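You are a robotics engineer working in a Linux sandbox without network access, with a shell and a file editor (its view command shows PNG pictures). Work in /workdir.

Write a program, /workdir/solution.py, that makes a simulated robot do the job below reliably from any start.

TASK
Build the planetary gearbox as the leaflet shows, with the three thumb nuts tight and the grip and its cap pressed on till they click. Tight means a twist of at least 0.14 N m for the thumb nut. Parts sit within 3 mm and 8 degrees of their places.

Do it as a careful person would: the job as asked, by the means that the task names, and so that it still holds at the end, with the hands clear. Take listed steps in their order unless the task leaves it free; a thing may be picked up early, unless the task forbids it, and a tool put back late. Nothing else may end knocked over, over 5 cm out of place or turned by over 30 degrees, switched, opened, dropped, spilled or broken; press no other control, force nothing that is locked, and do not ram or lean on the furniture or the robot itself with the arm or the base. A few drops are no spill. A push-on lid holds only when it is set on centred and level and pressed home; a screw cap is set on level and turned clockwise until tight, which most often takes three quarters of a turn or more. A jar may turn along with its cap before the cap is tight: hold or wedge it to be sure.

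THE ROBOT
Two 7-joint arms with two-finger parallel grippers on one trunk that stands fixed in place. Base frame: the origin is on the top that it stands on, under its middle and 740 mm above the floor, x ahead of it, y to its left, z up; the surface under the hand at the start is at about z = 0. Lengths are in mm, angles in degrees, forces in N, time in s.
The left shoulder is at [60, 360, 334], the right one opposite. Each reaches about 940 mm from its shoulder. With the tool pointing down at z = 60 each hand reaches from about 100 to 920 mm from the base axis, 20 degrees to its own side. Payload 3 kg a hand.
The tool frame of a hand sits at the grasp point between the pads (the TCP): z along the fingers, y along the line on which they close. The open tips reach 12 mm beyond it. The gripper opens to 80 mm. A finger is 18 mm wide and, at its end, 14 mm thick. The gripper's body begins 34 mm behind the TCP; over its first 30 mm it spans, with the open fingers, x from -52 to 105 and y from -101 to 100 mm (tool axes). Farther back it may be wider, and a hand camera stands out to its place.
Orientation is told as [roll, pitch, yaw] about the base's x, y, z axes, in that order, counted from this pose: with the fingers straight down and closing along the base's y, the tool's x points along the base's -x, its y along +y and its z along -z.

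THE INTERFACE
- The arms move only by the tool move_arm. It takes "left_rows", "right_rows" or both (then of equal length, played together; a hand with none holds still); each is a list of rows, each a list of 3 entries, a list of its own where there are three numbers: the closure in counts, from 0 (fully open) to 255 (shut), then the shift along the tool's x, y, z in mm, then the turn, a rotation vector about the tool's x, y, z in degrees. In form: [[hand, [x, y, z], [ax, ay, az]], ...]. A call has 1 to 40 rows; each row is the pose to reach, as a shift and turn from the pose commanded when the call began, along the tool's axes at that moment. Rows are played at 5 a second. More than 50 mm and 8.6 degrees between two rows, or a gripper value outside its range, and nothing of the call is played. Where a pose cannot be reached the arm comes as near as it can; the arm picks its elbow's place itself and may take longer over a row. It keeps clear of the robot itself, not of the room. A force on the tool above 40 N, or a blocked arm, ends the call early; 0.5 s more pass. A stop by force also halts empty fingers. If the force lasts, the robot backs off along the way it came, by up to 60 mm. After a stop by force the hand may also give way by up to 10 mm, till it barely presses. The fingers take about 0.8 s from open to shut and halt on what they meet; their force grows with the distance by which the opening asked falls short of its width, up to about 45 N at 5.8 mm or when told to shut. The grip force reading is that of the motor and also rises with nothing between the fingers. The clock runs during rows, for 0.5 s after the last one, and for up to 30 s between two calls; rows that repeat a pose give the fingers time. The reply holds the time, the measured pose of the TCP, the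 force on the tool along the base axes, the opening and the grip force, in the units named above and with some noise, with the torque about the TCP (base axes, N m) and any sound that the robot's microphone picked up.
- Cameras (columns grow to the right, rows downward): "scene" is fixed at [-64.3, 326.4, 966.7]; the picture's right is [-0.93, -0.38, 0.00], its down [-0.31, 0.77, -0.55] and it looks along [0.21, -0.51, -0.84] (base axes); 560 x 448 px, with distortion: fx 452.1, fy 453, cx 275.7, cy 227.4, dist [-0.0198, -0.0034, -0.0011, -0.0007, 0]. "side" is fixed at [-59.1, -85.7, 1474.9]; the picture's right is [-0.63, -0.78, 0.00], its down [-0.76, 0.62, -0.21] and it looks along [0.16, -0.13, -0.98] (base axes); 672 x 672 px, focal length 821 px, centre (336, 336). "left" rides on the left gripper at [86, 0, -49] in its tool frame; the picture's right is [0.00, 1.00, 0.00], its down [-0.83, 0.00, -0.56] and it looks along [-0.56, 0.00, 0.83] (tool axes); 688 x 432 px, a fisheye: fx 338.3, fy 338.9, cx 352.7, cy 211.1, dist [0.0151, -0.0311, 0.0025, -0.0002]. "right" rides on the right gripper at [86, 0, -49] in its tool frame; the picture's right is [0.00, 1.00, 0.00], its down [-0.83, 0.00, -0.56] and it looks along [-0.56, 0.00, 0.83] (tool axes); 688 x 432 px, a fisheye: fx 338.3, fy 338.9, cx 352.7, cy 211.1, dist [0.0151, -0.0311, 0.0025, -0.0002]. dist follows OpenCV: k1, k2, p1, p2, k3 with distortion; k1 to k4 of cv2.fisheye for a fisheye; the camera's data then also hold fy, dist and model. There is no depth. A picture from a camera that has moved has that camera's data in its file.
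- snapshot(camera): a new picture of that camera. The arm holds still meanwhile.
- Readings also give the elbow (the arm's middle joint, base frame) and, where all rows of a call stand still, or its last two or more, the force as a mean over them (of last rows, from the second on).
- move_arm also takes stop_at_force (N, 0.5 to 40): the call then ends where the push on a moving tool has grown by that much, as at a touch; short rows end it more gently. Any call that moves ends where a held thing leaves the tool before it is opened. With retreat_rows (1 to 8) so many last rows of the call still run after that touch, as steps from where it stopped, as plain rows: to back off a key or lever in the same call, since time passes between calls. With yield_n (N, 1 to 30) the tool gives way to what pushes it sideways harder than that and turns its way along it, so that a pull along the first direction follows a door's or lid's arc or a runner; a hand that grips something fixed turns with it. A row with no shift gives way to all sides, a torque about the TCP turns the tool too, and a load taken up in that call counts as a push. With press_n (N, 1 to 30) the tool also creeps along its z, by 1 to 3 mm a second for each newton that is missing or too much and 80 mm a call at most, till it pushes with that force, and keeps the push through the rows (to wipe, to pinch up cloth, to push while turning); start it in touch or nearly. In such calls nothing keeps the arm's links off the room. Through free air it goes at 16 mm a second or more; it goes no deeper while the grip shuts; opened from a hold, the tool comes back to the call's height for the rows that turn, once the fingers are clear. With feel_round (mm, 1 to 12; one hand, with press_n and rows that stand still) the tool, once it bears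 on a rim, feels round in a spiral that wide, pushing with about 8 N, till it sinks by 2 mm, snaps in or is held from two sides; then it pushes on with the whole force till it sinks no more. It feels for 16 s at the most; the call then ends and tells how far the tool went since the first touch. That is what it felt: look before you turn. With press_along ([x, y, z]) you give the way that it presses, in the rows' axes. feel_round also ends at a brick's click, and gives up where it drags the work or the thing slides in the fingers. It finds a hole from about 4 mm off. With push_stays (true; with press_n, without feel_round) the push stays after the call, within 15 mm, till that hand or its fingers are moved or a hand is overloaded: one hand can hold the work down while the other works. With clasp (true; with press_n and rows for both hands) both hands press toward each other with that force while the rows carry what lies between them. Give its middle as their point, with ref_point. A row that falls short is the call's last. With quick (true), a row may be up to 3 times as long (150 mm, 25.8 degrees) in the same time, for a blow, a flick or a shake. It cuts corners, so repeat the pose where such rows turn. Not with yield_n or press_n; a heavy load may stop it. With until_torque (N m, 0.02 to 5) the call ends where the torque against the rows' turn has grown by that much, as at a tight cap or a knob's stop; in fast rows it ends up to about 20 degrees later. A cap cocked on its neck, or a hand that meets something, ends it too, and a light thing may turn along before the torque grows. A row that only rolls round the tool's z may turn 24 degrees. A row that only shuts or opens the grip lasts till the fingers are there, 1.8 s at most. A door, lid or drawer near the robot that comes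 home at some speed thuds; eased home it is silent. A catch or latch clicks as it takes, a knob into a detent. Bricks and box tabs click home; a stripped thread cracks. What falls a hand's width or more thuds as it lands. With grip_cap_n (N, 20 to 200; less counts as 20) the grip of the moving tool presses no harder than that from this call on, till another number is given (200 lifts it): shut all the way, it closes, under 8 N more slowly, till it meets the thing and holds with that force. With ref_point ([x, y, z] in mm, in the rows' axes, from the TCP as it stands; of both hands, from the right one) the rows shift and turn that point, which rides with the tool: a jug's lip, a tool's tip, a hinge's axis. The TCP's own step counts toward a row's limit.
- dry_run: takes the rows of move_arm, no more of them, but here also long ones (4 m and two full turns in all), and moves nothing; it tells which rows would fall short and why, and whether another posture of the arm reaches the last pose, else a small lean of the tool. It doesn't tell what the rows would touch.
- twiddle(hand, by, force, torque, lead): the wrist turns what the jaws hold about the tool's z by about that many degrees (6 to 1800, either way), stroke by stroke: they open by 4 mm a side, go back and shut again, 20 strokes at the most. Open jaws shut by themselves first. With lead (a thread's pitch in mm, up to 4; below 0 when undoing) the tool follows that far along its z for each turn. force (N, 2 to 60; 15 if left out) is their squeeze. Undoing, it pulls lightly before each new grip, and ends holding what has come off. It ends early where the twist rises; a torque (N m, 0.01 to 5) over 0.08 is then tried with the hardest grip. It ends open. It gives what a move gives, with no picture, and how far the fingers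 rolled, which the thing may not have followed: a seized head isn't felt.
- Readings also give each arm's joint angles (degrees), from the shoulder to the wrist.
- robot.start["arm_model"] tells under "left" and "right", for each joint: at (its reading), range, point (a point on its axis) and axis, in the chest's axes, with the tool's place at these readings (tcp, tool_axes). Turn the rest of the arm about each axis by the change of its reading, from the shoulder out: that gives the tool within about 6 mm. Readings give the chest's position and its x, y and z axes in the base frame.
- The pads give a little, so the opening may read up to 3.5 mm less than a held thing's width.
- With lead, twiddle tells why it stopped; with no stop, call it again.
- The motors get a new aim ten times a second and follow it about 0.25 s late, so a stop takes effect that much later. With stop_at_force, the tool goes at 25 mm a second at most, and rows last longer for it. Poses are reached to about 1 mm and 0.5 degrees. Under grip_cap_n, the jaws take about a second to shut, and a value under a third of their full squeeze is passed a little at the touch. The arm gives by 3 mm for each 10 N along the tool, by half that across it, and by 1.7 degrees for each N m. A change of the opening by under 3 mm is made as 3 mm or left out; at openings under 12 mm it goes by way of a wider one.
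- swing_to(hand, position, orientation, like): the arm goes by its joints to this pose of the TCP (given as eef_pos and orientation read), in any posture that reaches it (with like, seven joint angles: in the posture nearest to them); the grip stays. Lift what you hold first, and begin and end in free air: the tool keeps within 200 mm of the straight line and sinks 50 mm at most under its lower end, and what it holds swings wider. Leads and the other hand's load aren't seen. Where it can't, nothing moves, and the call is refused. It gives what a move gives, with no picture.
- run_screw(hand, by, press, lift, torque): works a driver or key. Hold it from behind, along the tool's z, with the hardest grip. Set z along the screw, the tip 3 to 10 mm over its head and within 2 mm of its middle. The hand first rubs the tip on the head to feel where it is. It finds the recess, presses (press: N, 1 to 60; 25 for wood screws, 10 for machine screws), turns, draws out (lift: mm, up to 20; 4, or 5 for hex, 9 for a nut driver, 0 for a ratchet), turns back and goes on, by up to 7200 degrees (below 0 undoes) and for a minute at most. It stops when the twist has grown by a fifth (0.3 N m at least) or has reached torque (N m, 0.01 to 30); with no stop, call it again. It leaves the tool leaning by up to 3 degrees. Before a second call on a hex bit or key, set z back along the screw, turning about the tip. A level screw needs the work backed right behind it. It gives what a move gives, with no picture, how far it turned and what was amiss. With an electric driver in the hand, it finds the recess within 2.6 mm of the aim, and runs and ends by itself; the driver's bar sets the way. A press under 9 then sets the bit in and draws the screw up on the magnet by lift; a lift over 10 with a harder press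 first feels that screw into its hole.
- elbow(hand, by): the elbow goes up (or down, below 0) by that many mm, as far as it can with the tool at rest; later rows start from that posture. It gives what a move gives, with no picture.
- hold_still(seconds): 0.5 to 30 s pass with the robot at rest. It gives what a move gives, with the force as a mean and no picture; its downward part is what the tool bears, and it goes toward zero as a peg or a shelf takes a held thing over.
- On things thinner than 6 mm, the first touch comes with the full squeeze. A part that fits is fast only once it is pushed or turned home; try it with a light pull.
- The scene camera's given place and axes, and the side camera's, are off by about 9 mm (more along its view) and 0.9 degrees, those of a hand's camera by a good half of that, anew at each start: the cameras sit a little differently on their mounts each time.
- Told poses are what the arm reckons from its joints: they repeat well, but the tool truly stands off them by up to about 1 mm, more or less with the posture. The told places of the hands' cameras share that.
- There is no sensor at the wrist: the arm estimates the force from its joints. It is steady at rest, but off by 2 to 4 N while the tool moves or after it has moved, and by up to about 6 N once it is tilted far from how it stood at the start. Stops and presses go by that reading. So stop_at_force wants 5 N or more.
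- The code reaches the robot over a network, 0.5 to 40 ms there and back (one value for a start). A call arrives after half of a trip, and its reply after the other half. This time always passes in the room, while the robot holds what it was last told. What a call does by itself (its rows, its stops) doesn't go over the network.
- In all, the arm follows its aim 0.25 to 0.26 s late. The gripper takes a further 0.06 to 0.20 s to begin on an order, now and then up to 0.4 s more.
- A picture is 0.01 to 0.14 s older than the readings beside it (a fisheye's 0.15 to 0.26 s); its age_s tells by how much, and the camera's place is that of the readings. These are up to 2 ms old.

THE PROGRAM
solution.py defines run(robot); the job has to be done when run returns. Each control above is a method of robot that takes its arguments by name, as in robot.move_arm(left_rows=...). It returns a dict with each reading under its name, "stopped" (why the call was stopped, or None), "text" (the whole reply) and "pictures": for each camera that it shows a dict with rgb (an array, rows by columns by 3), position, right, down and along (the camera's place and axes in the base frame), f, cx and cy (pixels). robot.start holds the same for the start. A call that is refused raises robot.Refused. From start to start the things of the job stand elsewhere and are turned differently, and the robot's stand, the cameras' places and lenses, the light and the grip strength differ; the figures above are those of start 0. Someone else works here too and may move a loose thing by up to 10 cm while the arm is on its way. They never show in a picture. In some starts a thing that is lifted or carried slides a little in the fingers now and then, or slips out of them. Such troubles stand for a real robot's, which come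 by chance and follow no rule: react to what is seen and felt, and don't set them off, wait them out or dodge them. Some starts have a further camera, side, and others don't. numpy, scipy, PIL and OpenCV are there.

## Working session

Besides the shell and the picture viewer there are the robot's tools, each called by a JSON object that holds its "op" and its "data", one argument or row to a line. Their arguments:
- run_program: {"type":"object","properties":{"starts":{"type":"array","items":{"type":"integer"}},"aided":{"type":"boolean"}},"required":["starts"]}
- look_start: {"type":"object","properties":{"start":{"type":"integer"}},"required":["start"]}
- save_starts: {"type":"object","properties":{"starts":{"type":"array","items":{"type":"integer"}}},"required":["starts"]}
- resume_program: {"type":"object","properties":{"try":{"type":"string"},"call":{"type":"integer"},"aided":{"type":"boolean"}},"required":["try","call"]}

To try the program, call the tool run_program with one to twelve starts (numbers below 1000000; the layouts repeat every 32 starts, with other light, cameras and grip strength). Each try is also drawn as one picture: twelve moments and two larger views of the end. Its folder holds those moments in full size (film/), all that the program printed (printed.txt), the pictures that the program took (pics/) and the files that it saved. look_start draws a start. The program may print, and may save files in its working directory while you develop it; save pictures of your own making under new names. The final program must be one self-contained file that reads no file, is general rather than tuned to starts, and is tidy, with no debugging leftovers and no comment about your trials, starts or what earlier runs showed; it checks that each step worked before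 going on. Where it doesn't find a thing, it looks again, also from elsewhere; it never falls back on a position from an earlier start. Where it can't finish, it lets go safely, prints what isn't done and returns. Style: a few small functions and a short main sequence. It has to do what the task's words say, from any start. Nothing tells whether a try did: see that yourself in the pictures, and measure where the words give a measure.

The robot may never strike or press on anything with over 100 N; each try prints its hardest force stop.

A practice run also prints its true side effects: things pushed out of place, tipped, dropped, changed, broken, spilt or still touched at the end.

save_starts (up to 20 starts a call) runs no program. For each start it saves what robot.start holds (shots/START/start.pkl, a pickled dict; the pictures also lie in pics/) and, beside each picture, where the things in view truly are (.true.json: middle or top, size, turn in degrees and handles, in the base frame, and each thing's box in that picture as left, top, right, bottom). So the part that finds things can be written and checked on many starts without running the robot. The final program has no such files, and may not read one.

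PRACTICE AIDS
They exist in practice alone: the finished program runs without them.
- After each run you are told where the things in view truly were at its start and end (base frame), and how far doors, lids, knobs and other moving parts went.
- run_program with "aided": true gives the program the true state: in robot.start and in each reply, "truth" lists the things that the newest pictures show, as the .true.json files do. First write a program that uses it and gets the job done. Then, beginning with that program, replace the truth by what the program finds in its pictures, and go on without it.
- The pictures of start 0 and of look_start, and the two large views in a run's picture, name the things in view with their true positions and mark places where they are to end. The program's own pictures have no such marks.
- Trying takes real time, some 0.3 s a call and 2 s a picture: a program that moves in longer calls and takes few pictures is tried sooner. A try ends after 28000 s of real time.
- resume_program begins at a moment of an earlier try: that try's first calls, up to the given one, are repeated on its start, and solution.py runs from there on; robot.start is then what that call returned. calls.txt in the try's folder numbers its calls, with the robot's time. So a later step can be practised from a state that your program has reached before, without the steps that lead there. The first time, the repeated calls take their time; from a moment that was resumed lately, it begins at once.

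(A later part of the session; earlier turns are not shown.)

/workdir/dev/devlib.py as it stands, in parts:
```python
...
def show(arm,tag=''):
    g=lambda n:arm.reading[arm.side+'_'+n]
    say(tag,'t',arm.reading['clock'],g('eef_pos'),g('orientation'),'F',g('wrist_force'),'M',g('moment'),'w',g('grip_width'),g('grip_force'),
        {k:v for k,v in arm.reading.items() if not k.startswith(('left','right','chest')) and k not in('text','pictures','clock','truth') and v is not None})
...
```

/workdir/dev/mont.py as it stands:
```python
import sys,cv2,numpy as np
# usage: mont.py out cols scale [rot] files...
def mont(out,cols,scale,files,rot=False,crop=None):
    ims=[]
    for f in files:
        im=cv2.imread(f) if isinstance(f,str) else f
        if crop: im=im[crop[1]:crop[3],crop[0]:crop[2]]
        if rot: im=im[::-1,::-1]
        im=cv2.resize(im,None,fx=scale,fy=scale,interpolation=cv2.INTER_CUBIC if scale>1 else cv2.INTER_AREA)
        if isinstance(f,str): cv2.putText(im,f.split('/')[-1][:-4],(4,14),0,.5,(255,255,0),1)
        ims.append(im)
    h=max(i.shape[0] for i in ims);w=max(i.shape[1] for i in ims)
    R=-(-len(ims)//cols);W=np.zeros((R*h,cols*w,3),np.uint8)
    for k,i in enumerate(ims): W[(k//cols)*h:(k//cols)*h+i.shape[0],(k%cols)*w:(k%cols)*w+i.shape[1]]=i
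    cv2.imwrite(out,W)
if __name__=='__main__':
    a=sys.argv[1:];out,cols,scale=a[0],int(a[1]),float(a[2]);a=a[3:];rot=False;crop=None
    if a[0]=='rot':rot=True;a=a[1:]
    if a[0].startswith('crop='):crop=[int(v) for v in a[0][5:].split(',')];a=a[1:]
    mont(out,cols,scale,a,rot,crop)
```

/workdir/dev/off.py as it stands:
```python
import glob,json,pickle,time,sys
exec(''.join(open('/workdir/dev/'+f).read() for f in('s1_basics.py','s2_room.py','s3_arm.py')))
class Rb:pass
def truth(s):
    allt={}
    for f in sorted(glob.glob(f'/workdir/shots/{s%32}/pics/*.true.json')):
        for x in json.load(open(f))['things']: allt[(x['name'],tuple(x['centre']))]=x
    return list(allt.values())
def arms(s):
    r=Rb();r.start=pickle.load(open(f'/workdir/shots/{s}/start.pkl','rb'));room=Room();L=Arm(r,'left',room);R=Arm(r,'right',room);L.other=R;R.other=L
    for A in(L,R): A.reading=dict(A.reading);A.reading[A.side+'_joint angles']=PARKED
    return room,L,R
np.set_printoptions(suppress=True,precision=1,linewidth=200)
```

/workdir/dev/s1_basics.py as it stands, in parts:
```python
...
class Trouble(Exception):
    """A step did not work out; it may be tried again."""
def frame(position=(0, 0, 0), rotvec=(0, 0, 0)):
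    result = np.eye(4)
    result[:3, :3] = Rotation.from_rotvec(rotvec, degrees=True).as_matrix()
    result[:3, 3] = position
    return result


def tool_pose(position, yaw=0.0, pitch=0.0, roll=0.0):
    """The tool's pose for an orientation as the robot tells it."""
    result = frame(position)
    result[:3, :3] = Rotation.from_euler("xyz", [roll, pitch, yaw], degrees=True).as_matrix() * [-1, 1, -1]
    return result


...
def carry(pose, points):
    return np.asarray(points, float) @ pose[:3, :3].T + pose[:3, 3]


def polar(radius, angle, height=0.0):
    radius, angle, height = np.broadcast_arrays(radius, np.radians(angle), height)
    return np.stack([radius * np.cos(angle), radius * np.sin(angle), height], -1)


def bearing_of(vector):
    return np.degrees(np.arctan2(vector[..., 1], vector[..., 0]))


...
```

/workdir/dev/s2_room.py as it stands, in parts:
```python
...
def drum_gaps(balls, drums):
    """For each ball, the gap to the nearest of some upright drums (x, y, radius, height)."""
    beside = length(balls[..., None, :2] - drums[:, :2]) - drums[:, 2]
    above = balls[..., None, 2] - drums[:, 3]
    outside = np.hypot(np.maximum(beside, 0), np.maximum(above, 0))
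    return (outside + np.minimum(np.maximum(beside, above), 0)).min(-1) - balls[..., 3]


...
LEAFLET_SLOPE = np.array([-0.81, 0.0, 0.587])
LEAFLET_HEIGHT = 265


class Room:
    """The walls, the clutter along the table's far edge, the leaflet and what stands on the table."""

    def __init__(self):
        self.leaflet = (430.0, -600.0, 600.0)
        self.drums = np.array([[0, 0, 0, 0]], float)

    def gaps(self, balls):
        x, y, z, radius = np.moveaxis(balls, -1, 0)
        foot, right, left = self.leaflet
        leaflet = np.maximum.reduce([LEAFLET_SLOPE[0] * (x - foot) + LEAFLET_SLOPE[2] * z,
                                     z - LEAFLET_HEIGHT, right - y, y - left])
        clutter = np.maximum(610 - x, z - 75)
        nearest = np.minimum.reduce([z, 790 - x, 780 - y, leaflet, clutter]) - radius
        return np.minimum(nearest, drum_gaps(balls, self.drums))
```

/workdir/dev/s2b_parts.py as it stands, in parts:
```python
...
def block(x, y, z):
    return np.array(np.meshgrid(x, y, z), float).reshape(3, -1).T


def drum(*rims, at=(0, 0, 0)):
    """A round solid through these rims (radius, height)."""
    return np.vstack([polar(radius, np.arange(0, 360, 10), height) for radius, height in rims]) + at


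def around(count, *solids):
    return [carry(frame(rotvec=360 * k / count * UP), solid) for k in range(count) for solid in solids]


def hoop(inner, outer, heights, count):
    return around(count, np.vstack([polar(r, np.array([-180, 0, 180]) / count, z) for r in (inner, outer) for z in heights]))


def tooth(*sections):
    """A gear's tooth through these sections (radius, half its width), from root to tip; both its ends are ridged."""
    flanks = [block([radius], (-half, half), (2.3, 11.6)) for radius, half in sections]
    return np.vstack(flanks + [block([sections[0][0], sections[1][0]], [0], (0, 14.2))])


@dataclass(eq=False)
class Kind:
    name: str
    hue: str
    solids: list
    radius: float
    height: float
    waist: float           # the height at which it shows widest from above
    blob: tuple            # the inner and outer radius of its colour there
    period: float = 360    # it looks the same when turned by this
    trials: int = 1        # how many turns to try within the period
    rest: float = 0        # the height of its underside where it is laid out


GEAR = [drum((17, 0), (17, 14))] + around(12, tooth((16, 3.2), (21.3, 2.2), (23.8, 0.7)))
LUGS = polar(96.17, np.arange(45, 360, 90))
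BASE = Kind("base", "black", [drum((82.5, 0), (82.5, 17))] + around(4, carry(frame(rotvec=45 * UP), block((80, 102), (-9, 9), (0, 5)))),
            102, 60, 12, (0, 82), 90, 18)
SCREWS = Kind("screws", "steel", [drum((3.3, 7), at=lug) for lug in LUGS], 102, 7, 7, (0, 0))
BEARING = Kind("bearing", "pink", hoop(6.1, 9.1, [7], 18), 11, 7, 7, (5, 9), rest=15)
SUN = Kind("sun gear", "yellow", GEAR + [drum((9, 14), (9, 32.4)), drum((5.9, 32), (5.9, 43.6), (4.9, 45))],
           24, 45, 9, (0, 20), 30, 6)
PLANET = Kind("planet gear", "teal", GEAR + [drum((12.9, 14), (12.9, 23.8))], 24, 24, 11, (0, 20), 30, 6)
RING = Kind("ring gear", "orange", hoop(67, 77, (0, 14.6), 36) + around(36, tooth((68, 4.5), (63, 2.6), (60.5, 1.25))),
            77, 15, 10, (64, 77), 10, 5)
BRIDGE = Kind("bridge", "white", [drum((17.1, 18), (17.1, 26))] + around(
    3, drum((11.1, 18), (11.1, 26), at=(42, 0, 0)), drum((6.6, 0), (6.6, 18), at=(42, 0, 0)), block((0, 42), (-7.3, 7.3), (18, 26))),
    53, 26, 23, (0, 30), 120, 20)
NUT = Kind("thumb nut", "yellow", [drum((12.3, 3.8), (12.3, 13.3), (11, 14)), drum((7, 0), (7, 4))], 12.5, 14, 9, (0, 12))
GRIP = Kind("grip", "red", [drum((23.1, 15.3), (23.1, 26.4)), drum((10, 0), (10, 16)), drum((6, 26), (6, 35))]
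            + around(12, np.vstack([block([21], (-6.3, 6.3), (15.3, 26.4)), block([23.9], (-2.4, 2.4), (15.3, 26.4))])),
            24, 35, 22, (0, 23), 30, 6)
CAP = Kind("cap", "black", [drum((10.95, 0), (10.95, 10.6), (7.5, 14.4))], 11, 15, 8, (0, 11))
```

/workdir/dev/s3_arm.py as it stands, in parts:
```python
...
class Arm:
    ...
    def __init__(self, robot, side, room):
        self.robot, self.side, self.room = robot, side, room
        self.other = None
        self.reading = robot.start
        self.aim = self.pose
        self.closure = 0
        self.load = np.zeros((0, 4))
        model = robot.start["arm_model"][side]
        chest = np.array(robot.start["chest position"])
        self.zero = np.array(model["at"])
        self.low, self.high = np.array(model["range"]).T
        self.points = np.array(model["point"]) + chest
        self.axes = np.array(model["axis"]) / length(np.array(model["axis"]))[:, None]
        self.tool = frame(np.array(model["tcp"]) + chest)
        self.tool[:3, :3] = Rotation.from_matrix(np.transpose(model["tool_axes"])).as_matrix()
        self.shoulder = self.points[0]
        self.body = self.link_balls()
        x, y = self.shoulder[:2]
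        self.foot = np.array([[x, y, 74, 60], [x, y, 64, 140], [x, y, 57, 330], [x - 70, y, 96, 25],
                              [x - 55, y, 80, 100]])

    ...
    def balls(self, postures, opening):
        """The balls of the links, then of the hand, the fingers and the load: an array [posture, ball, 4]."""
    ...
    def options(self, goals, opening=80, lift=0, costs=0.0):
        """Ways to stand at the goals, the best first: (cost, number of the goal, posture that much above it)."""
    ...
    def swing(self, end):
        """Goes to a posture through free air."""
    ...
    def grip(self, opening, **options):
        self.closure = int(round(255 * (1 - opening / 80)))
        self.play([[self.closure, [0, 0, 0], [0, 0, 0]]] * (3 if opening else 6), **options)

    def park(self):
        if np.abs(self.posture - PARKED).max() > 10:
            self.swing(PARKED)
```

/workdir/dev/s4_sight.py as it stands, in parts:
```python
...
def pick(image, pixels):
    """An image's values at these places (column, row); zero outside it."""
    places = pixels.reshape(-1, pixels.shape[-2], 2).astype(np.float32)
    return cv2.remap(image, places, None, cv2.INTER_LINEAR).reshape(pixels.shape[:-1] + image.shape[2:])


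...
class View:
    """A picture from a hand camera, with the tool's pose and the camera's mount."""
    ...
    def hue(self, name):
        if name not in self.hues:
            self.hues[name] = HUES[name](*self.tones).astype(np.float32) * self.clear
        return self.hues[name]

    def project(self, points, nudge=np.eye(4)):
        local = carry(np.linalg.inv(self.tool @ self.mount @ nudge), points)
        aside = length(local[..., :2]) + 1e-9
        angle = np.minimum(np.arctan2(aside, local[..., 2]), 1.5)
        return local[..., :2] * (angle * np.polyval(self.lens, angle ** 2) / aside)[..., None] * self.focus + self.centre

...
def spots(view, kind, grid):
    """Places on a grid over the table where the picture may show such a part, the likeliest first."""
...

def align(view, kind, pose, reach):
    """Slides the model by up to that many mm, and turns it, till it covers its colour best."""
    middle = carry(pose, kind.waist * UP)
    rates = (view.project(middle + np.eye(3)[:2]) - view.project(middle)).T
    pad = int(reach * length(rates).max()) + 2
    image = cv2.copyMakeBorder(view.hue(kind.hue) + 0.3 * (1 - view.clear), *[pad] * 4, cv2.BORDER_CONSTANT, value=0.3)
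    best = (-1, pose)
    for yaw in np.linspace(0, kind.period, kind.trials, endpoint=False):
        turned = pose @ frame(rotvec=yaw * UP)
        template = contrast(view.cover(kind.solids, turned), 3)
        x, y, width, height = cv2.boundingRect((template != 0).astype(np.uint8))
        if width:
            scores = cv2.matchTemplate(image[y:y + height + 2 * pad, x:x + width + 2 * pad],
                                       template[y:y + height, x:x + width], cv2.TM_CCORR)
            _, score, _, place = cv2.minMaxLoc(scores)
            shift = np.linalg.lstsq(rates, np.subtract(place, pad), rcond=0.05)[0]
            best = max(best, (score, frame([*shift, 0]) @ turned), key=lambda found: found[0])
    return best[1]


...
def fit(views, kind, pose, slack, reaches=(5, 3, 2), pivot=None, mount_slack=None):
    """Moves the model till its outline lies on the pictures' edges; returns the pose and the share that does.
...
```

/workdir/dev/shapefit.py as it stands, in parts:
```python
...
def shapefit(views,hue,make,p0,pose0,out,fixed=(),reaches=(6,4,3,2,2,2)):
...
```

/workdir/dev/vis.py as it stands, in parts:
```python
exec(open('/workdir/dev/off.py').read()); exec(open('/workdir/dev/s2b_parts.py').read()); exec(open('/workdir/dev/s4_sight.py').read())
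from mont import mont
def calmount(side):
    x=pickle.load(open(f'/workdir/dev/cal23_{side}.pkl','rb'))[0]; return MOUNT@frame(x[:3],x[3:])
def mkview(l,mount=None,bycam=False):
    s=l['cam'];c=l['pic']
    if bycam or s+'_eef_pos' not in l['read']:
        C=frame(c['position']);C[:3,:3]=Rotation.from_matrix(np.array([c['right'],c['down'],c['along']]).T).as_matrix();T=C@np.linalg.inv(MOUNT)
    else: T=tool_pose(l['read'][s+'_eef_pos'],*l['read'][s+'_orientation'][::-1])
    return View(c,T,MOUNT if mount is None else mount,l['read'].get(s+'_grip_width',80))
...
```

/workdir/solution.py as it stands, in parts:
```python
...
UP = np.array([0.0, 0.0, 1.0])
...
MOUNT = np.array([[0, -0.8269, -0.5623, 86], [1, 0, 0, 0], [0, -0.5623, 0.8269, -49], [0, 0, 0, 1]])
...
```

View /tmp/m1.png

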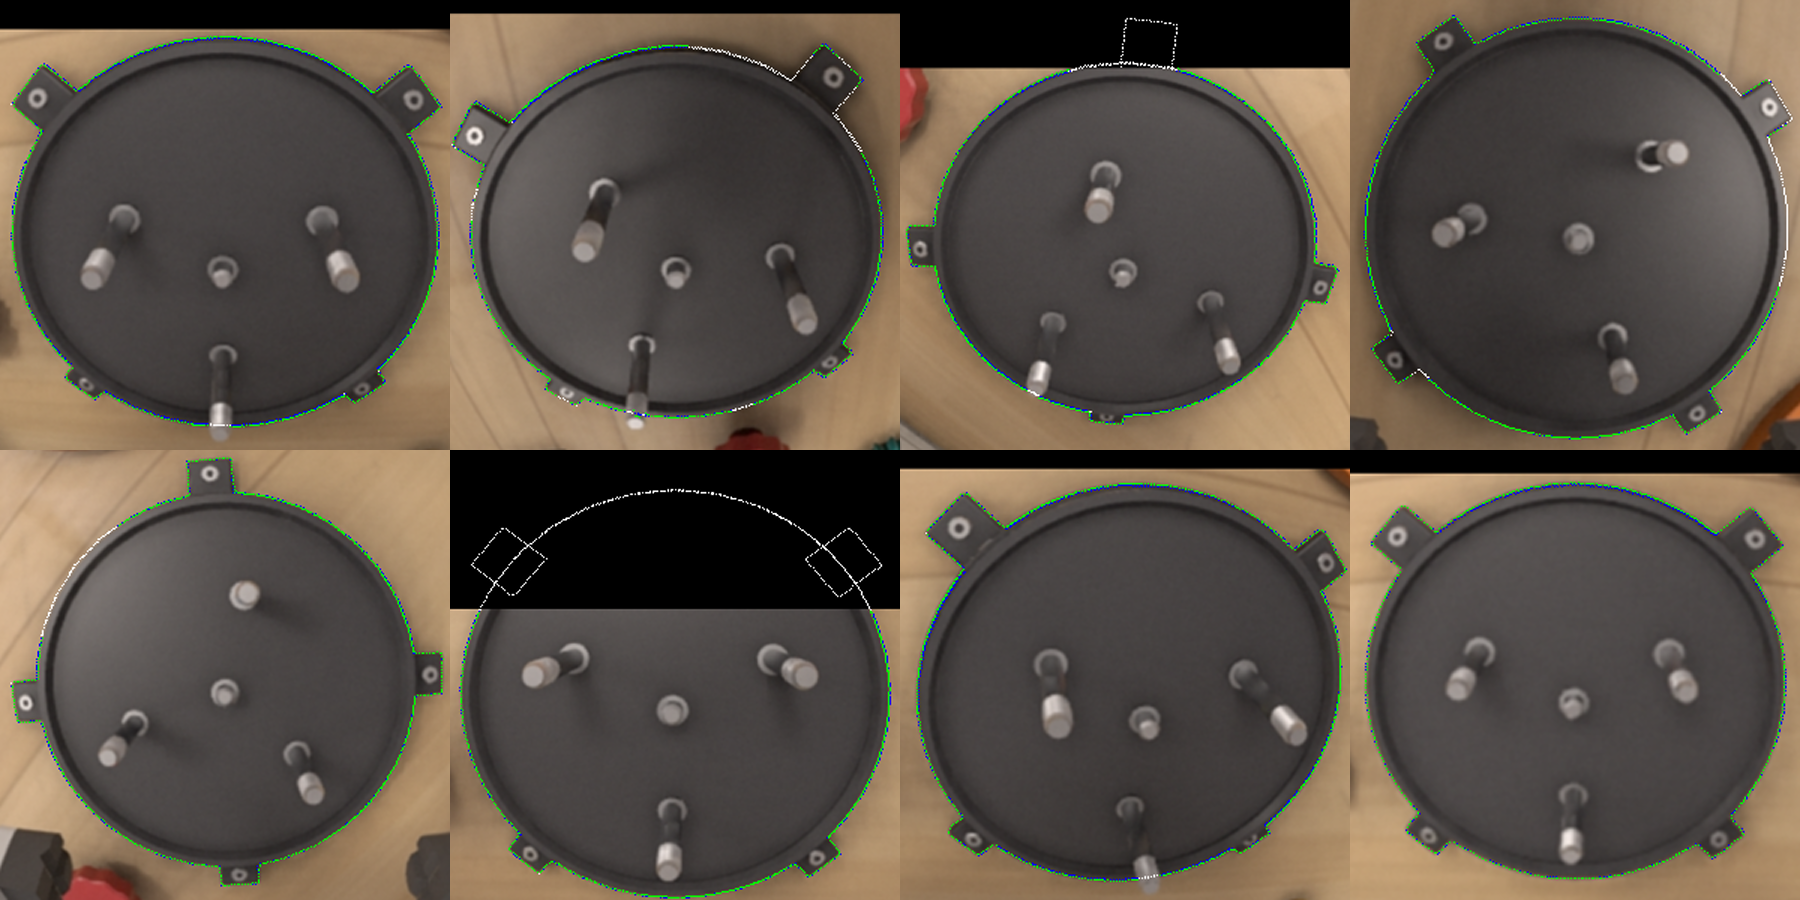

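```bash
cd /workdir/dev; python3 - <<'E'
s=open('s2b_parts.py').read()
s=s.replace('drum((82.5, 0), (82.5, 17))','drum((85.5, 0), (85.5, 15))').replace('block((80, 102), (-9, 9), (0, 5))','block((80, 103.5), (-9.7, 9.7), (0, 4.7))').replace('102, 60, 12, (0, 82)','104, 60, 12, (0, 85)').replace('53, 26, 23, (0, 30)','53, 26, 25, (10, 17)')
open('s2b_parts.py','w').write(s)
E
cat > t4.py <<'E'
exec(open('vis.py').read())
np.set_printoptions(precision=2)
K=pickle.load(open('../runs/004_start23/log.pkl','rb'))
def six(T): return np.r_[T[:3,3],Rotation.from_matrix(T[:3,:3]).as_rotvec(degrees=True)]
for side,idx in(('right',range(0,17)),('left',range(22,39))):
    vs=[mkview(K[i],None,True) for i in idx]
    if side=='right':
        for i,v in zip(idx,vs): print(i,K[i]['tag'],v.tool[:3,3],Rotation.from_matrix(v.tool[:3,:3]*[-1,1,-1]).as_euler('xyz',degrees=True))
    t0=time.time()
    pose,q=fit(vs,BASE,frame((343,3,0)),[20,20,3,0,0,5],(25,12,6,3,2),mount_slack=[6,6,6,1,1,1])
    print(side,'base',six(pose),six(np.linalg.inv(MOUNT)@vs[0].mount),q.min(),q.mean(),time.time()-t0)
    m1=vs[0].mount
    print('  per view',np.std([six(fit([v],BASE,pose,[5,5,5,0,0,2],(2,2))[0]) for v in vs],0))
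    pose2,q=fit(vs,SCREWS,pose,[5,5,3,0,0,5],(3,2,2),mount_slack=[3,3,3,1,1,1])
    print(side,'screw',six(pose2),six(np.linalg.inv(MOUNT)@vs[0].mount),q.min(),q.mean(), 'TCP seen shift',(vs[0].mount@np.linalg.inv(m1))[:3,3])
    print('  per view',np.std([six(fit([v],SCREWS,pose2,[5,5,5,0,0,2],(2,2))[0]) for v in vs],0))
    pickle.dump((six(np.linalg.inv(MOUNT)@vs[0].mount),None,None),open(f'cal23_{side}.pkl','wb'))
E
python3 t4.py
```

```text
0 spin [341.36   7.56 129.39] [ 0.12 -0.06 -0.09]
1 spin [341.39   7.34 129.66] [  0.12   0.03 -49.96]
2 spin [341.36   7.73 129.73] [ -0.13   0.11 -99.67]
3 spin [341.99   7.86 129.72] [ -0.04   0.12 -49.91]
4 spin [341.59   7.89 129.68] [-0.3   0.01 49.98]
5 spin [341.31   7.79 129.44] [ 0.03  0.17 99.83]
6 tilt [337.14  32.54 127.78] [-0.11 25.26 99.88]
7 tilt [358.13  27.4  128.55] [-0.06 25.1  50.14]
8 tilt [366.86   8.17 128.23] [-0.08 24.91  0.13]
9 tilt [357.72 -11.92 128.15] [ -0.26  25.09 -49.9 ]
10 tilt [336.57 -17.7  128.06] [ -0.07  25.19 -99.98]
11 shift [341.57   8.12  90.05] [-0.17  0.03 -0.09]
12 shift [391.07   7.59 129.75] [-0.17  0.03 -0.11]
13 shift [341.38  57.28 129.67] [-0.18  0.02 -0.11]
14 shift [341.72 -42.87 129.74] [ 0.01 -0.03 -0.05]
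15 shift [291.91   7.12 129.41] [ 0.01 -0.01 -0.06]
16 shift [341.72   7.58 200.13] [ 0.01 -0.02 -0.08]
right base [339.76   0.89  -0.46   0.     0.     0.05] [-2.96 -1.8   4.05  0.07  0.08 -0.81] 0.8207547169811321 0.9415431518732222 0.9631955623626709
  per view [0.25 0.16 0.49 0.   0.   0.07]
right screw [339.82   0.77   0.38   0.     0.     0.07] [-3.12 -1.29  3.31  0.11  0.12 -0.85] 0.6923076923076923 0.8623150410363669 TCP seen shift [ 0.03 -0.06 -0.84]
  per view [0.24 0.19 0.41 0.   0.   0.05]
left base [340.5    0.48  -0.33   0.     0.     0.02] [-0.42 -5.32 -0.98  0.41  0.09 -0.39] 0.8391472868217055 0.9731952384355074 0.9450364112854004
  per view [0.24 0.18 0.37 0.   0.   0.03]
left screw [340.54   0.4    0.8    0.     0.     0.06] [-0.61 -4.51 -1.71  0.53  0.14 -0.41] 0.49206349206349204 0.8893137339019027 TCP seen shift [-0.17 -0.08 -0.87]
  per view [0.19 0.18 0.36 0.   0.   0.04]
```

```bash
cd /workdir/dev; cat > t5.py <<'E'
exec(open('t2.py').read().split('if __name__')[0])
K4=pickle.load(open('../runs/004_start23/log.pkl','rb'));m=calmount('right');ml=calmount('left')
K=pickle.load(open('../runs/005_start23/log.pkl','rb'));out=[]
V=lambda idx:[mkview(K[i],m) for i in idx]
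for mm,idx,c in((m,range(17),(339.8,.8)),(ml,range(22,39),(340.5,.4))):
  shapefit([mkview(K4[i],mm,True) for i in idx],'black',lambda r0,h0,l,w,h:[drum((r0,0),(r0,h0))]+around(4,carry(frame(rotvec=45*UP),block((80,l),(-w,w),(0,h)))),[85.5,15,103.5,9.7,4.7],[c[0],c[1],0,0],out,reaches=(4,2,2))
def gear(rr,h,w0,r1,w1,r2,w2,c0,c1): return [drum((rr,0),(rr,h))]+around(12,tooth_((16,w0,0,c0,h-c1,h),(r1,w1,0,c0,h-c1,h),(r2,w2,c0*.9,c0,h-c1,h-c1*.9)))
G=[17,14,3.2,21.3,2.2,23.8,.7,2.3,2.6];R=(3,2,2)
shapefit(V(range(12,18)),'yellow',lambda *a:gear(*a[:9])+[drum((a[9],14),(a[9],a[10])),drum((a[11],30),(a[11],a[12]-1),(a[11]-1,a[12]))],G+[9,32.4,5.9,45],[334.2,-268.7,0,57.4],out,reaches=R)
shapefit(V(range(18,24)),'teal',lambda *a:gear(*a[:9])+[drum((a[9],14),(a[9],a[10]))],G+[12.9,24],[458.9,-169.6,0,64],out,reaches=R)
shapefit(V(range(24,30)),'red',lambda r0,r1,w,z0,z1:[drum((r0,z0),(r0,z1))]+around(12,np.vstack([block([r0-2],(-2.6*w,2.6*w),(z0,z1)),block([r1],(-w,w),(z0,z1))])),[23,23.9,2.4,15,26.4],[362.7,-127.5,0,-161.3],out,fixed=[2],reaches=R)
shapefit(V(range(6,12)),'black',lambda r,z,r2,h:[drum((r,0),(r,z),(r2,h))],[11,11,8,15],[292.6,-188,0,0],out,fixed=[3],reaches=R)
shapefit(V(range(30,36)),'yellow',lambda r,z0,z1:[drum((r,z0),(r,z1))],[12.3,4,13.5],[358.2,206.8,0,0],out,fixed=[2,3],reaches=R)
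shapefit(V(range(42,45)),'orange',lambda ro,ri,h,w0,r1,w1,r2,w2,c0,c1:hoop(ri,ro,(0,h),36)+around(36,tooth_((68,w0,0,c0,h-c1,h),(r1,w1,0,c0,h-c1,h),(r2,w2,c0*.9,c0,h-c1,h-c1*.9))),[77,67,14.6,4.5,63,2.6,60.5,1.25,2.3,2.3],[165,101,0,70.7],out,reaches=R)
shapefit(V(range(0,6)),'pink',lambda a,b:hoop(a,b,[22],18),[6,9],[231,-149,0,0],out,fixed=[3])
E
python3 t5.py | sed 's/\[(\([0-9]*\), /\n   [(\1, /' | cut -c1-200
```

```text
black [339.73   0.87   1.72   0.09] [ 85.56  13.54 103.7    9.85   2.89] 
   [(534, 0.09, 0.43), (473, 0.31, 0.45), (408, -0.09, 0.35), (480, 0.03, 0.29), (459, 0.15, 0.41), (452, 0.24, 0.37), (430, -0.34, 0.38), (472, -0.33, 0.37), (495, -0.3, 0.35), (465, -0.32, 0.37), (4
black [340.5    0.47   1.58   0.06] [ 85.54  13.8  103.73   9.79   3.14] 
   [(516, 0.12, 0.37), (476, 0.14, 0.27), (427, -0.0, 0.34), (476, 0.1, 0.25), (481, 0.17, 0.32), (525, 0.17, 0.34), (504, -0.29, 0.4), (511, -0.31, 0.34), (510, -0.34, 0.35), (503, -0.13, 0.26), (492
yellow [ 334.38 -268.66    0.72   57.36] [17.01 13.96  3.34 21.2   2.23 23.73  0.69  2.28  2.44  8.9  32.55  5.92 44.67] 
   [(275, -0.03, 0.23), (254, -0.07, 0.34), (241, -0.03, 0.34), (280, 0.06, 0.29), (254, -0.03, 0.19), (245, -0.01, 0.21)]
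teal [ 459.05 -169.61    0.65   64.1 ] [16.86 14.27  3.14 21.08  2.18 23.74  0.7   2.27  3.18 12.91 23.81] 
   [(266, -0.02, 0.2), (273, 0.01, 0.1), (228, 0.03, 0.4), (263, 0.02, 0.12), (273, -0.03, 0.21), (231, -0.0, 0.08)]
red [ 362.95 -127.43    0.   -161.33] [23.07 23.89  2.43 15.94 27.  ] 
   [(320, -0.03, 0.52), (276, 0.09, 0.49), (306, -0.11, 0.43), (315, -0.05, 0.33), (267, -0.02, 0.29), (303, 0.08, 0.44)]
black [ 292.85 -188.09    0.59   -0.  ] [10.87 10.88  7.41 14.41] 
   [(106, -0.08, 0.26), (82, 0.11, 0.31), (103, -0.09, 0.62), (106, -0.17, 0.35), (83, 0.14, 0.36), (102, -0.04, 0.22)]
yellow [358.23 207.11   0.    -0.  ] [12.27  4.6  13.99] 
   [(107, 0.0, 0.42), (93, -0.13, 0.32), (95, -0.05, 0.18), (131, 0.23, 0.28), (102, -0.27, 0.38), (140, 0.05, 0.39)]
orange [165.24 101.27   0.15  70.74] [76.95 66.9  14.88  4.63 63.41  2.78 60.44  1.18  2.88  1.5 ] 
   [(988, -0.04, 0.15), (945, -0.06, 0.2), (1197, 0.1, 0.29)]
pink [ 231.56 -148.44    0.63    0.  ] [6.1  9.06] 
   [(140, -0.05, 0.37), (119, 0.05, 0.7), (125, -0.04, 0.1), (137, 0.09, 0.3), (119, -0.03, 0.38), (125, 0.02, 0.32)]
```

```bash
cd /workdir/dev; sed -n 30,48p ../runs/008_start23/calls.txt; head -24 ../runs/009_start37/calls.txt | tr '\n' ';'; python3 - <<'E'
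exec(open('vis.py').read())
for s in range(0,32,3):
    st=pickle.load(open(f'../shots/{s}/start.pkl','rb'));print(s,st['left_eef_pos'],st['left_orientation'],st['right_eef_pos'],st['right_orientation'])
print([k for k in st if not k.startswith(('left','right'))])
E
```

```text
30 32.8 s swing_to
31 34.7 s swing_to
32 36.5 s swing_to
33 38.2 s swing_to
34 39.8 s move_arm
35 39.8 s snapshot
36 40.8 s move_arm
37 42.1 s move_arm
38 42.1 s snapshot
39 44.5 s move_arm
40 44.5 s snapshot
41 45.6 s move_arm
42 45.6 s snapshot
43 46.9 s swing_to
44 47.7 s move_arm
45 47.7 s snapshot
46 48.6 s move_arm
47 51.2 s move_arm
48 51.9 s move_arm
1 1.0 s move_arm;2 2.5 s swing_to;3 3.4 s move_arm;4 5.8 s swing_to;5 7.7 s swing_to;6 7.8 s snapshot;7 11.0 s swing_to;8 11.1 s snapshot;9 12.9 s swing_to;10 12.9 s snapshot;11 16.0 s swing_to;12 18.0 s swing_to;13 18.0 s snapshot;14 20.5 s swing_to;15 20.6 s snapshot;16 22.5 s swing_to;17 22.6 s snapshot;18 25.7 s swing_to;0 [539.7, -2.7, 319.9] [0.1, -0.1, -0.1] [351.8, -535.6, 275.5] [0.0, 0.0, 0.0]
3 [519.0, 169.4, 294.1] [0.0, 0.0, 0.0] [460.8, -240.4, 354.9] [0.0, 0.0, 0.0]
6 [514.9, 92.0, 335.3] [0.0, 0.0, 0.0] [404.7, -352.9, 315.6] [-0.1, 0.1, 0.1]
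9 [587.3, 275.6, 358.7] [0.0, 0.0, 0.0] [643.7, -159.1, 272.6] [0.0, 0.0, 0.0]
12 [580.2, 313.6, 329.2] [0.0, 0.0, 0.0] [564.0, -247.5, 309.4] [0.0, 0.1, -0.1]
15 [505.9, 305.2, 277.6] [0.0, 0.0, 0.0] [607.7, -172.3, 328.0] [0.0, 0.0, 0.0]
18 [506.4, 147.5, 357.8] [0.0, -0.1, 0.0] [486.1, -189.4, 365.3] [0.0, 0.0, 0.1]
21 [560.0, 371.6, 270.5] [0.1, -0.1, -0.1] [677.2, -163.1, 305.9] [0.0, 0.0, 0.0]
24 [558.3, 128.9, 303.8] [0.0, 0.0, 0.0] [473.0, -306.5, 260.1] [0.0, 0.0, 0.0]
27 [552.8, 316.7, 270.2] [0.0, 0.0, 0.1] [583.6, -240.1, 284.9] [0.0, 0.1, 0.0]
30 [671.5, 42.7, 317.4] [0.0, 0.0, 0.0] [474.9, -355.9, 326.5] [-0.1, 0.0, 0.0]
['stopped', 'text', 'clock', 'chest position', 'chest axes', 'pictures', 'arm_model']
```

```bash
cd /workdir/dev; python3 - <<'E'
s=open('s2b_parts.py').read()
s=s[:s.index('@dataclass')]+'''@dataclass(eq=False)
class Kind:
    name: str
    hue: str
    solids: list
    radius: float
    height: float
    waist: float           # the height at which it shows widest from above
    blob: tuple            # the inner and outer radius of its colour there
    holds: tuple = ()      # the tool's poses for holding it, in its own frame
    width: float = 0       # what the fingers span then
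    period: float = 30     # it looks the same when turned by this
    trials: int = 1        # how many turns to try within the period; 1 for what is round
    rest: float = 0        # the height of its underside where it is laid out


def from_above(height):
    return [tool_pose(height * UP)]


GEAR = [drum((17, 0), (17, 14))] + around(12, tooth((16, 3.2), (21.2, 2.2), (23.8, 0.7)))
LUG = carry(frame(rotvec=45 * UP), block((80, 103.7), (-9.8, 9.8), (1, 4)))
LOBE = np.vstack([block([21], (-6.3, 6.3), (15.3, 26.4)), block([23.9], (-2.4, 2.4), (15.3, 26.4))])
SPOKE = drum((11.1, 18), (11.1, 26), at=(42, 0, 0)), drum((6.6, 0), (6.6, 18), at=(42, 0, 0)), block((0, 42), (-7.3, 7.3), (18, 26))

BASE = Kind("base", "black", [drum((85.5, 1), (85.5, 14.7))] + around(4, LUG), 104, 60, 12, (0, 85), period=90, trials=18)
BEARING = Kind("bearing", "pink", hoop(6.1, 9.1, [7], 18), 11, 7, 7, (5, 9), from_above(11), 22, rest=15)
SUN = Kind("sun gear", "yellow", GEAR + [drum((8.9, 14), (8.9, 32.5)), drum((5.9, 32), (5.9, 43.7), (4.9, 44.7))],
           24, 45, 9, (0, 20), from_above(28), 18, trials=6)
PLANET = Kind("planet gear", "teal", GEAR + [drum((12.9, 14), (12.9, 23.8))], 24, 24, 11, (0, 20), from_above(27.5), 26, trials=6)
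RING = Kind("ring gear", "orange", hoop(67, 77, (0, 14.7), 36) + around(36, tooth((68, 4.5), (63.4, 2.7), (60.5, 1.2))),
            77, 15, 10, (64, 77), [tool_pose(polar(68.7, 5, 18), yaw) for yaw in (95, -85)], 16.7, period=10, trials=5)
BRIDGE = Kind("bridge", "white", [drum((17.1, 18), (17.1, 26))] + around(3, *SPOKE),
              53, 26, 25, (10, 17), [tool_pose((24.7, 0, 30.5), yaw) for yaw in (0, 180)], 14.6, period=120, trials=20)
NUT = Kind("thumb nut", "yellow", [drum((12.3, 4), (12.3, 13.4)), drum((7, 0), (7, 4))], 12.5, 14, 9, (0, 12), from_above(15.5), 24.6)
GRIP = Kind("grip", "red", [drum((23.1, 15.3), (23.1, 26.4)), drum((10, 0), (10, 16)), drum((6, 26), (6, 35))] + around(12, LOBE),
            24, 35, 22, (0, 23), from_above(25), 47.8, trials=6)
CAP = Kind("cap", "black", [drum((10.9, 0), (10.9, 10.9), (7.4, 14.4))], 11, 15, 8, (0, 11), from_above(15.5), 22)
COUNTS = {RING: 1, BRIDGE: 1, GRIP: 1, SUN: 1, PLANET: 3, BEARING: 4, NUT: 3, CAP: 1}


@dataclass(eq=False)
class Part:
    kind: Kind
    pose: np.ndarray
    score: float = 1.0

    @property
    def place(self):
        return self.pose[:2, 3]


'''
open('s2b_parts.py','w').write(s)
s=open('s2_room.py').read()
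s=s[:s.index('class Room')]+'''class Room:
    """The walls, the clutter along the table's far edge, the leaflet and what stands on the table."""

    def __init__(self):
        self.wall = 650.0
        self.leaflet, self.leaflet_reach = frame((430, 0, 0)), 600.0
        self.drums = np.zeros((1, 4))

    def leaflet_gaps(self, points):
        depth, aside, height = np.moveaxis(carry(np.linalg.inv(self.leaflet), points), -1, 0)
        return np.maximum.reduce([LEAFLET_SLOPE[0] * depth + LEAFLET_SLOPE[2] * height,
                                  height - LEAFLET_HEIGHT, abs(aside) - self.leaflet_reach])

    def gaps(self, balls):
        x, y, z, radius = np.moveaxis(balls, -1, 0)
        clutter = np.maximum(610 - x, z - 75)
        nearest = np.minimum.reduce([790 - x, self.wall - y, self.leaflet_gaps(balls[..., :3]), clutter]) - radius
        return np.minimum.reduce([nearest, 3 * (z - radius), drum_gaps(balls, self.drums)])


'''
open('s2_room.py','w').write(s)
s=open('s3_arm.py').read()
s=s.replace("        self.load = np.zeros((0, 4))\n","        self.load = np.zeros((0, 4))\n        self.mount, self.base = MOUNT, None\n")
s=s.replace("[0, 0, 0]]] * (3 if opening else 6), **options)","[0, 0, 0]]] * 3, **options)")
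s=s.replace('''    def park(self):''','''    def go_above(self, goals, lift=0, opening=80):
        """Swings to the handiest of these poses, or that much above it, and returns the pose."""
        for _, number, posture in self.options(goals, opening, lift)[:3]:
            try:
                self.swing(posture)
                return goals[number]
            except Trouble:
                if self.reading["stopped"]:
                    raise
        raise Trouble(f"the {self.side} arm can't get there")

    def look(self):
        self.reading = self.robot.hold_still(seconds=0.5)
        picture = self.robot.snapshot(camera=self.side)["pictures"][self.side]
        return View(picture, self.pose, self.mount, self.opening)

    def park(self):''')
open('s3_arm.py','w').write(s)
s=open('s4_sight.py').read()
s=s.replace('''def align(view, kind, pose, reach):
    """Slides the model by up to that many mm, and turns it, till it covers its colour best."""''','''def align(view, kind, pose, reach):
    """Slides the model by up to that many mm, and turns it, till it covers its colour best: (contrast, pose)."""''').replace("    return best[1]\n","    return best\n")
s+='''

def table_grid(centre, half_depth, half_width):
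    x, y = np.meshgrid(np.arange(-half_depth, half_depth, 2.0), np.arange(-half_width, half_width, 2.0), indexing="ij")
    return np.stack([x + centre[0], y + centre[1], 0 * x], -1)


def locate(view, kind, guess, reach=8.0, rise=0.0):
    """The upright part near this guess, with a score from 0 to 1."""
    strength, pose = align(view, kind, guess, reach)
    if strength < 0.2:
        return Part(kind, pose, 0.0)
    pose, shares = fit([view], kind, pose, [10, 10, rise, 0, 0, 5 * (kind.trials > 1)], (4, 2))
    return Part(kind, pose, shares[0] * min(1.0, 0.35 + strength))


def find_leaflet(views):
    """The pose of the leaflet's front edge, where white paper begins over its whole width; None if it doesn't show."""
    best = (0.45, None)
    for yaw in np.arange(-10, 11):
        pose = frame((520, 0, 0), yaw * UP)
        grid = carry(pose, table_grid((0, 0), 140, 560))
        pixels = [view.project(grid) for view in views]
        white = sum(pick(view.hue("white"), at) for view, at in zip(views, pixels))
        seen = sum(pick(view.clear, at) for view, at in zip(views, pixels))
        strips = cv2.blur(white / np.maximum(seen, 0.5), (LEAFLET_WIDTH // 2, 3))
        _, score, _, (column, row) = cv2.minMaxLoc(strips[4:] - strips[:-4])
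        if score > best[0]:
            best = (score, frame(grid[row + 2, column], yaw * UP))
    return best[1]
'''
open('s4_sight.py','w').write(s)
s=open('s2_room.py').read().replace("LEAFLET_HEIGHT = 265","LEAFLET_HEIGHT, LEAFLET_WIDTH = 265, 420");open('s2_room.py','w').write(s)
E
cat > t3.py <<'E'
exec(open('vis.py').read())
np.set_printoptions(precision=1)
for s in (37,39,47,53,63,48):
    T=truth(s);t0=time.time();lf=[(t['centre'],t['yaw']) for t in T if 'leaflet' in t['name']]
    vs=[mkview(l) for l in pickle.load(open(f'../runs/009_start{s}/log.pkl','rb')) if l['tag']=='survey0'];t1=time.time()
    p=find_leaflet(vs);print(s,lf,None if p is None else (p[:2,3]+[96,0],bearing_of(p[:3,0])),t1-t0,time.time()-t1)
    for v in vs:
        t0=time.time();c=[locate(v,BASE,frame(p),25,10) for p in spots(v,BASE,table_grid((340,0),200,400))[:3]];print('   ',[(q.pose[:3,3],round(bearing_of(q.pose[:3,0]),1),round(q.score,2)) for q in c if q.score>.3],time.time()-t0)
E
python3 t3.py | sed 's/np.float64//g;s/array//g'
```

```text
37 [] (([640.1, 200.8]), (-4.0)) 0.05549955368041992 0.3435051441192627
    [(([333.6,  99.4,  -2.3]), (0.5), (0.89))] 0.08543014526367188
    [(([344.1,  94.2,   6.8]), (0.2), (0.94))] 0.1798853874206543
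39 [] (([640., 106.]), (0.0)) 0.07573199272155762 0.36365509033203125
    [(([344.2,  99.6,   4.5]), (0.3), (0.98))] 0.15314602851867676
    [(([340.1,  97.3,  10. ]), (0.1), (0.92))] 0.14932680130004883
47 [([569.0, -15.0, 133.0], -87.0)] (([566.4, -13.7]), (2.0)) 0.05279898643493652 0.3822047710418701
    [(([281. ,  56.9,  14.3]), (68.6), (0.51))] 0.09339261054992676
    [(([289.8,  60.9,  -3.7]), (-0.3), (0.9))] 0.17293858528137207
53 [([620.0, 27.0, 133.0], -90.0)] (([627.7,  16.2]), (1.0)) 0.051537513732910156 0.423281192779541
    [(([348.6,  87.8,   2.8]), (-0.3), (0.98))] 0.24219822883605957
    [(([337.5,  97.8,  13.8]), (-0.2), (0.97))] 0.2204756736755371
63 [([582.0, 6.0, 133.0], -91.0)] (([583.8,   9.4]), (1.0)) 0.052815914154052734 0.3556795120239258
    [(([295.1, -44.6,   2.1]), (-0.2), (0.99)), (([558. , 424.1,  -0. ]), (58.1), (0.32))] 0.1975100040435791
    [(([289.1, -50. ,   0.7]), (0.6), (0.89))] 0.2514011859893799
48 [([630.0, -234.0, 133.0], -89.0)] (([ 632.2, -239.8]), (1.0)) 0.03596782684326172 0.36409521102905273
    [(([ 336.8, -198. ,   10.7]), (-0.6), (0.89))] 0.25892066955566406
    [(([ 343.5, -201.9,  -11. ]), (0.2), (0.96))] 0.17398643493652344
```

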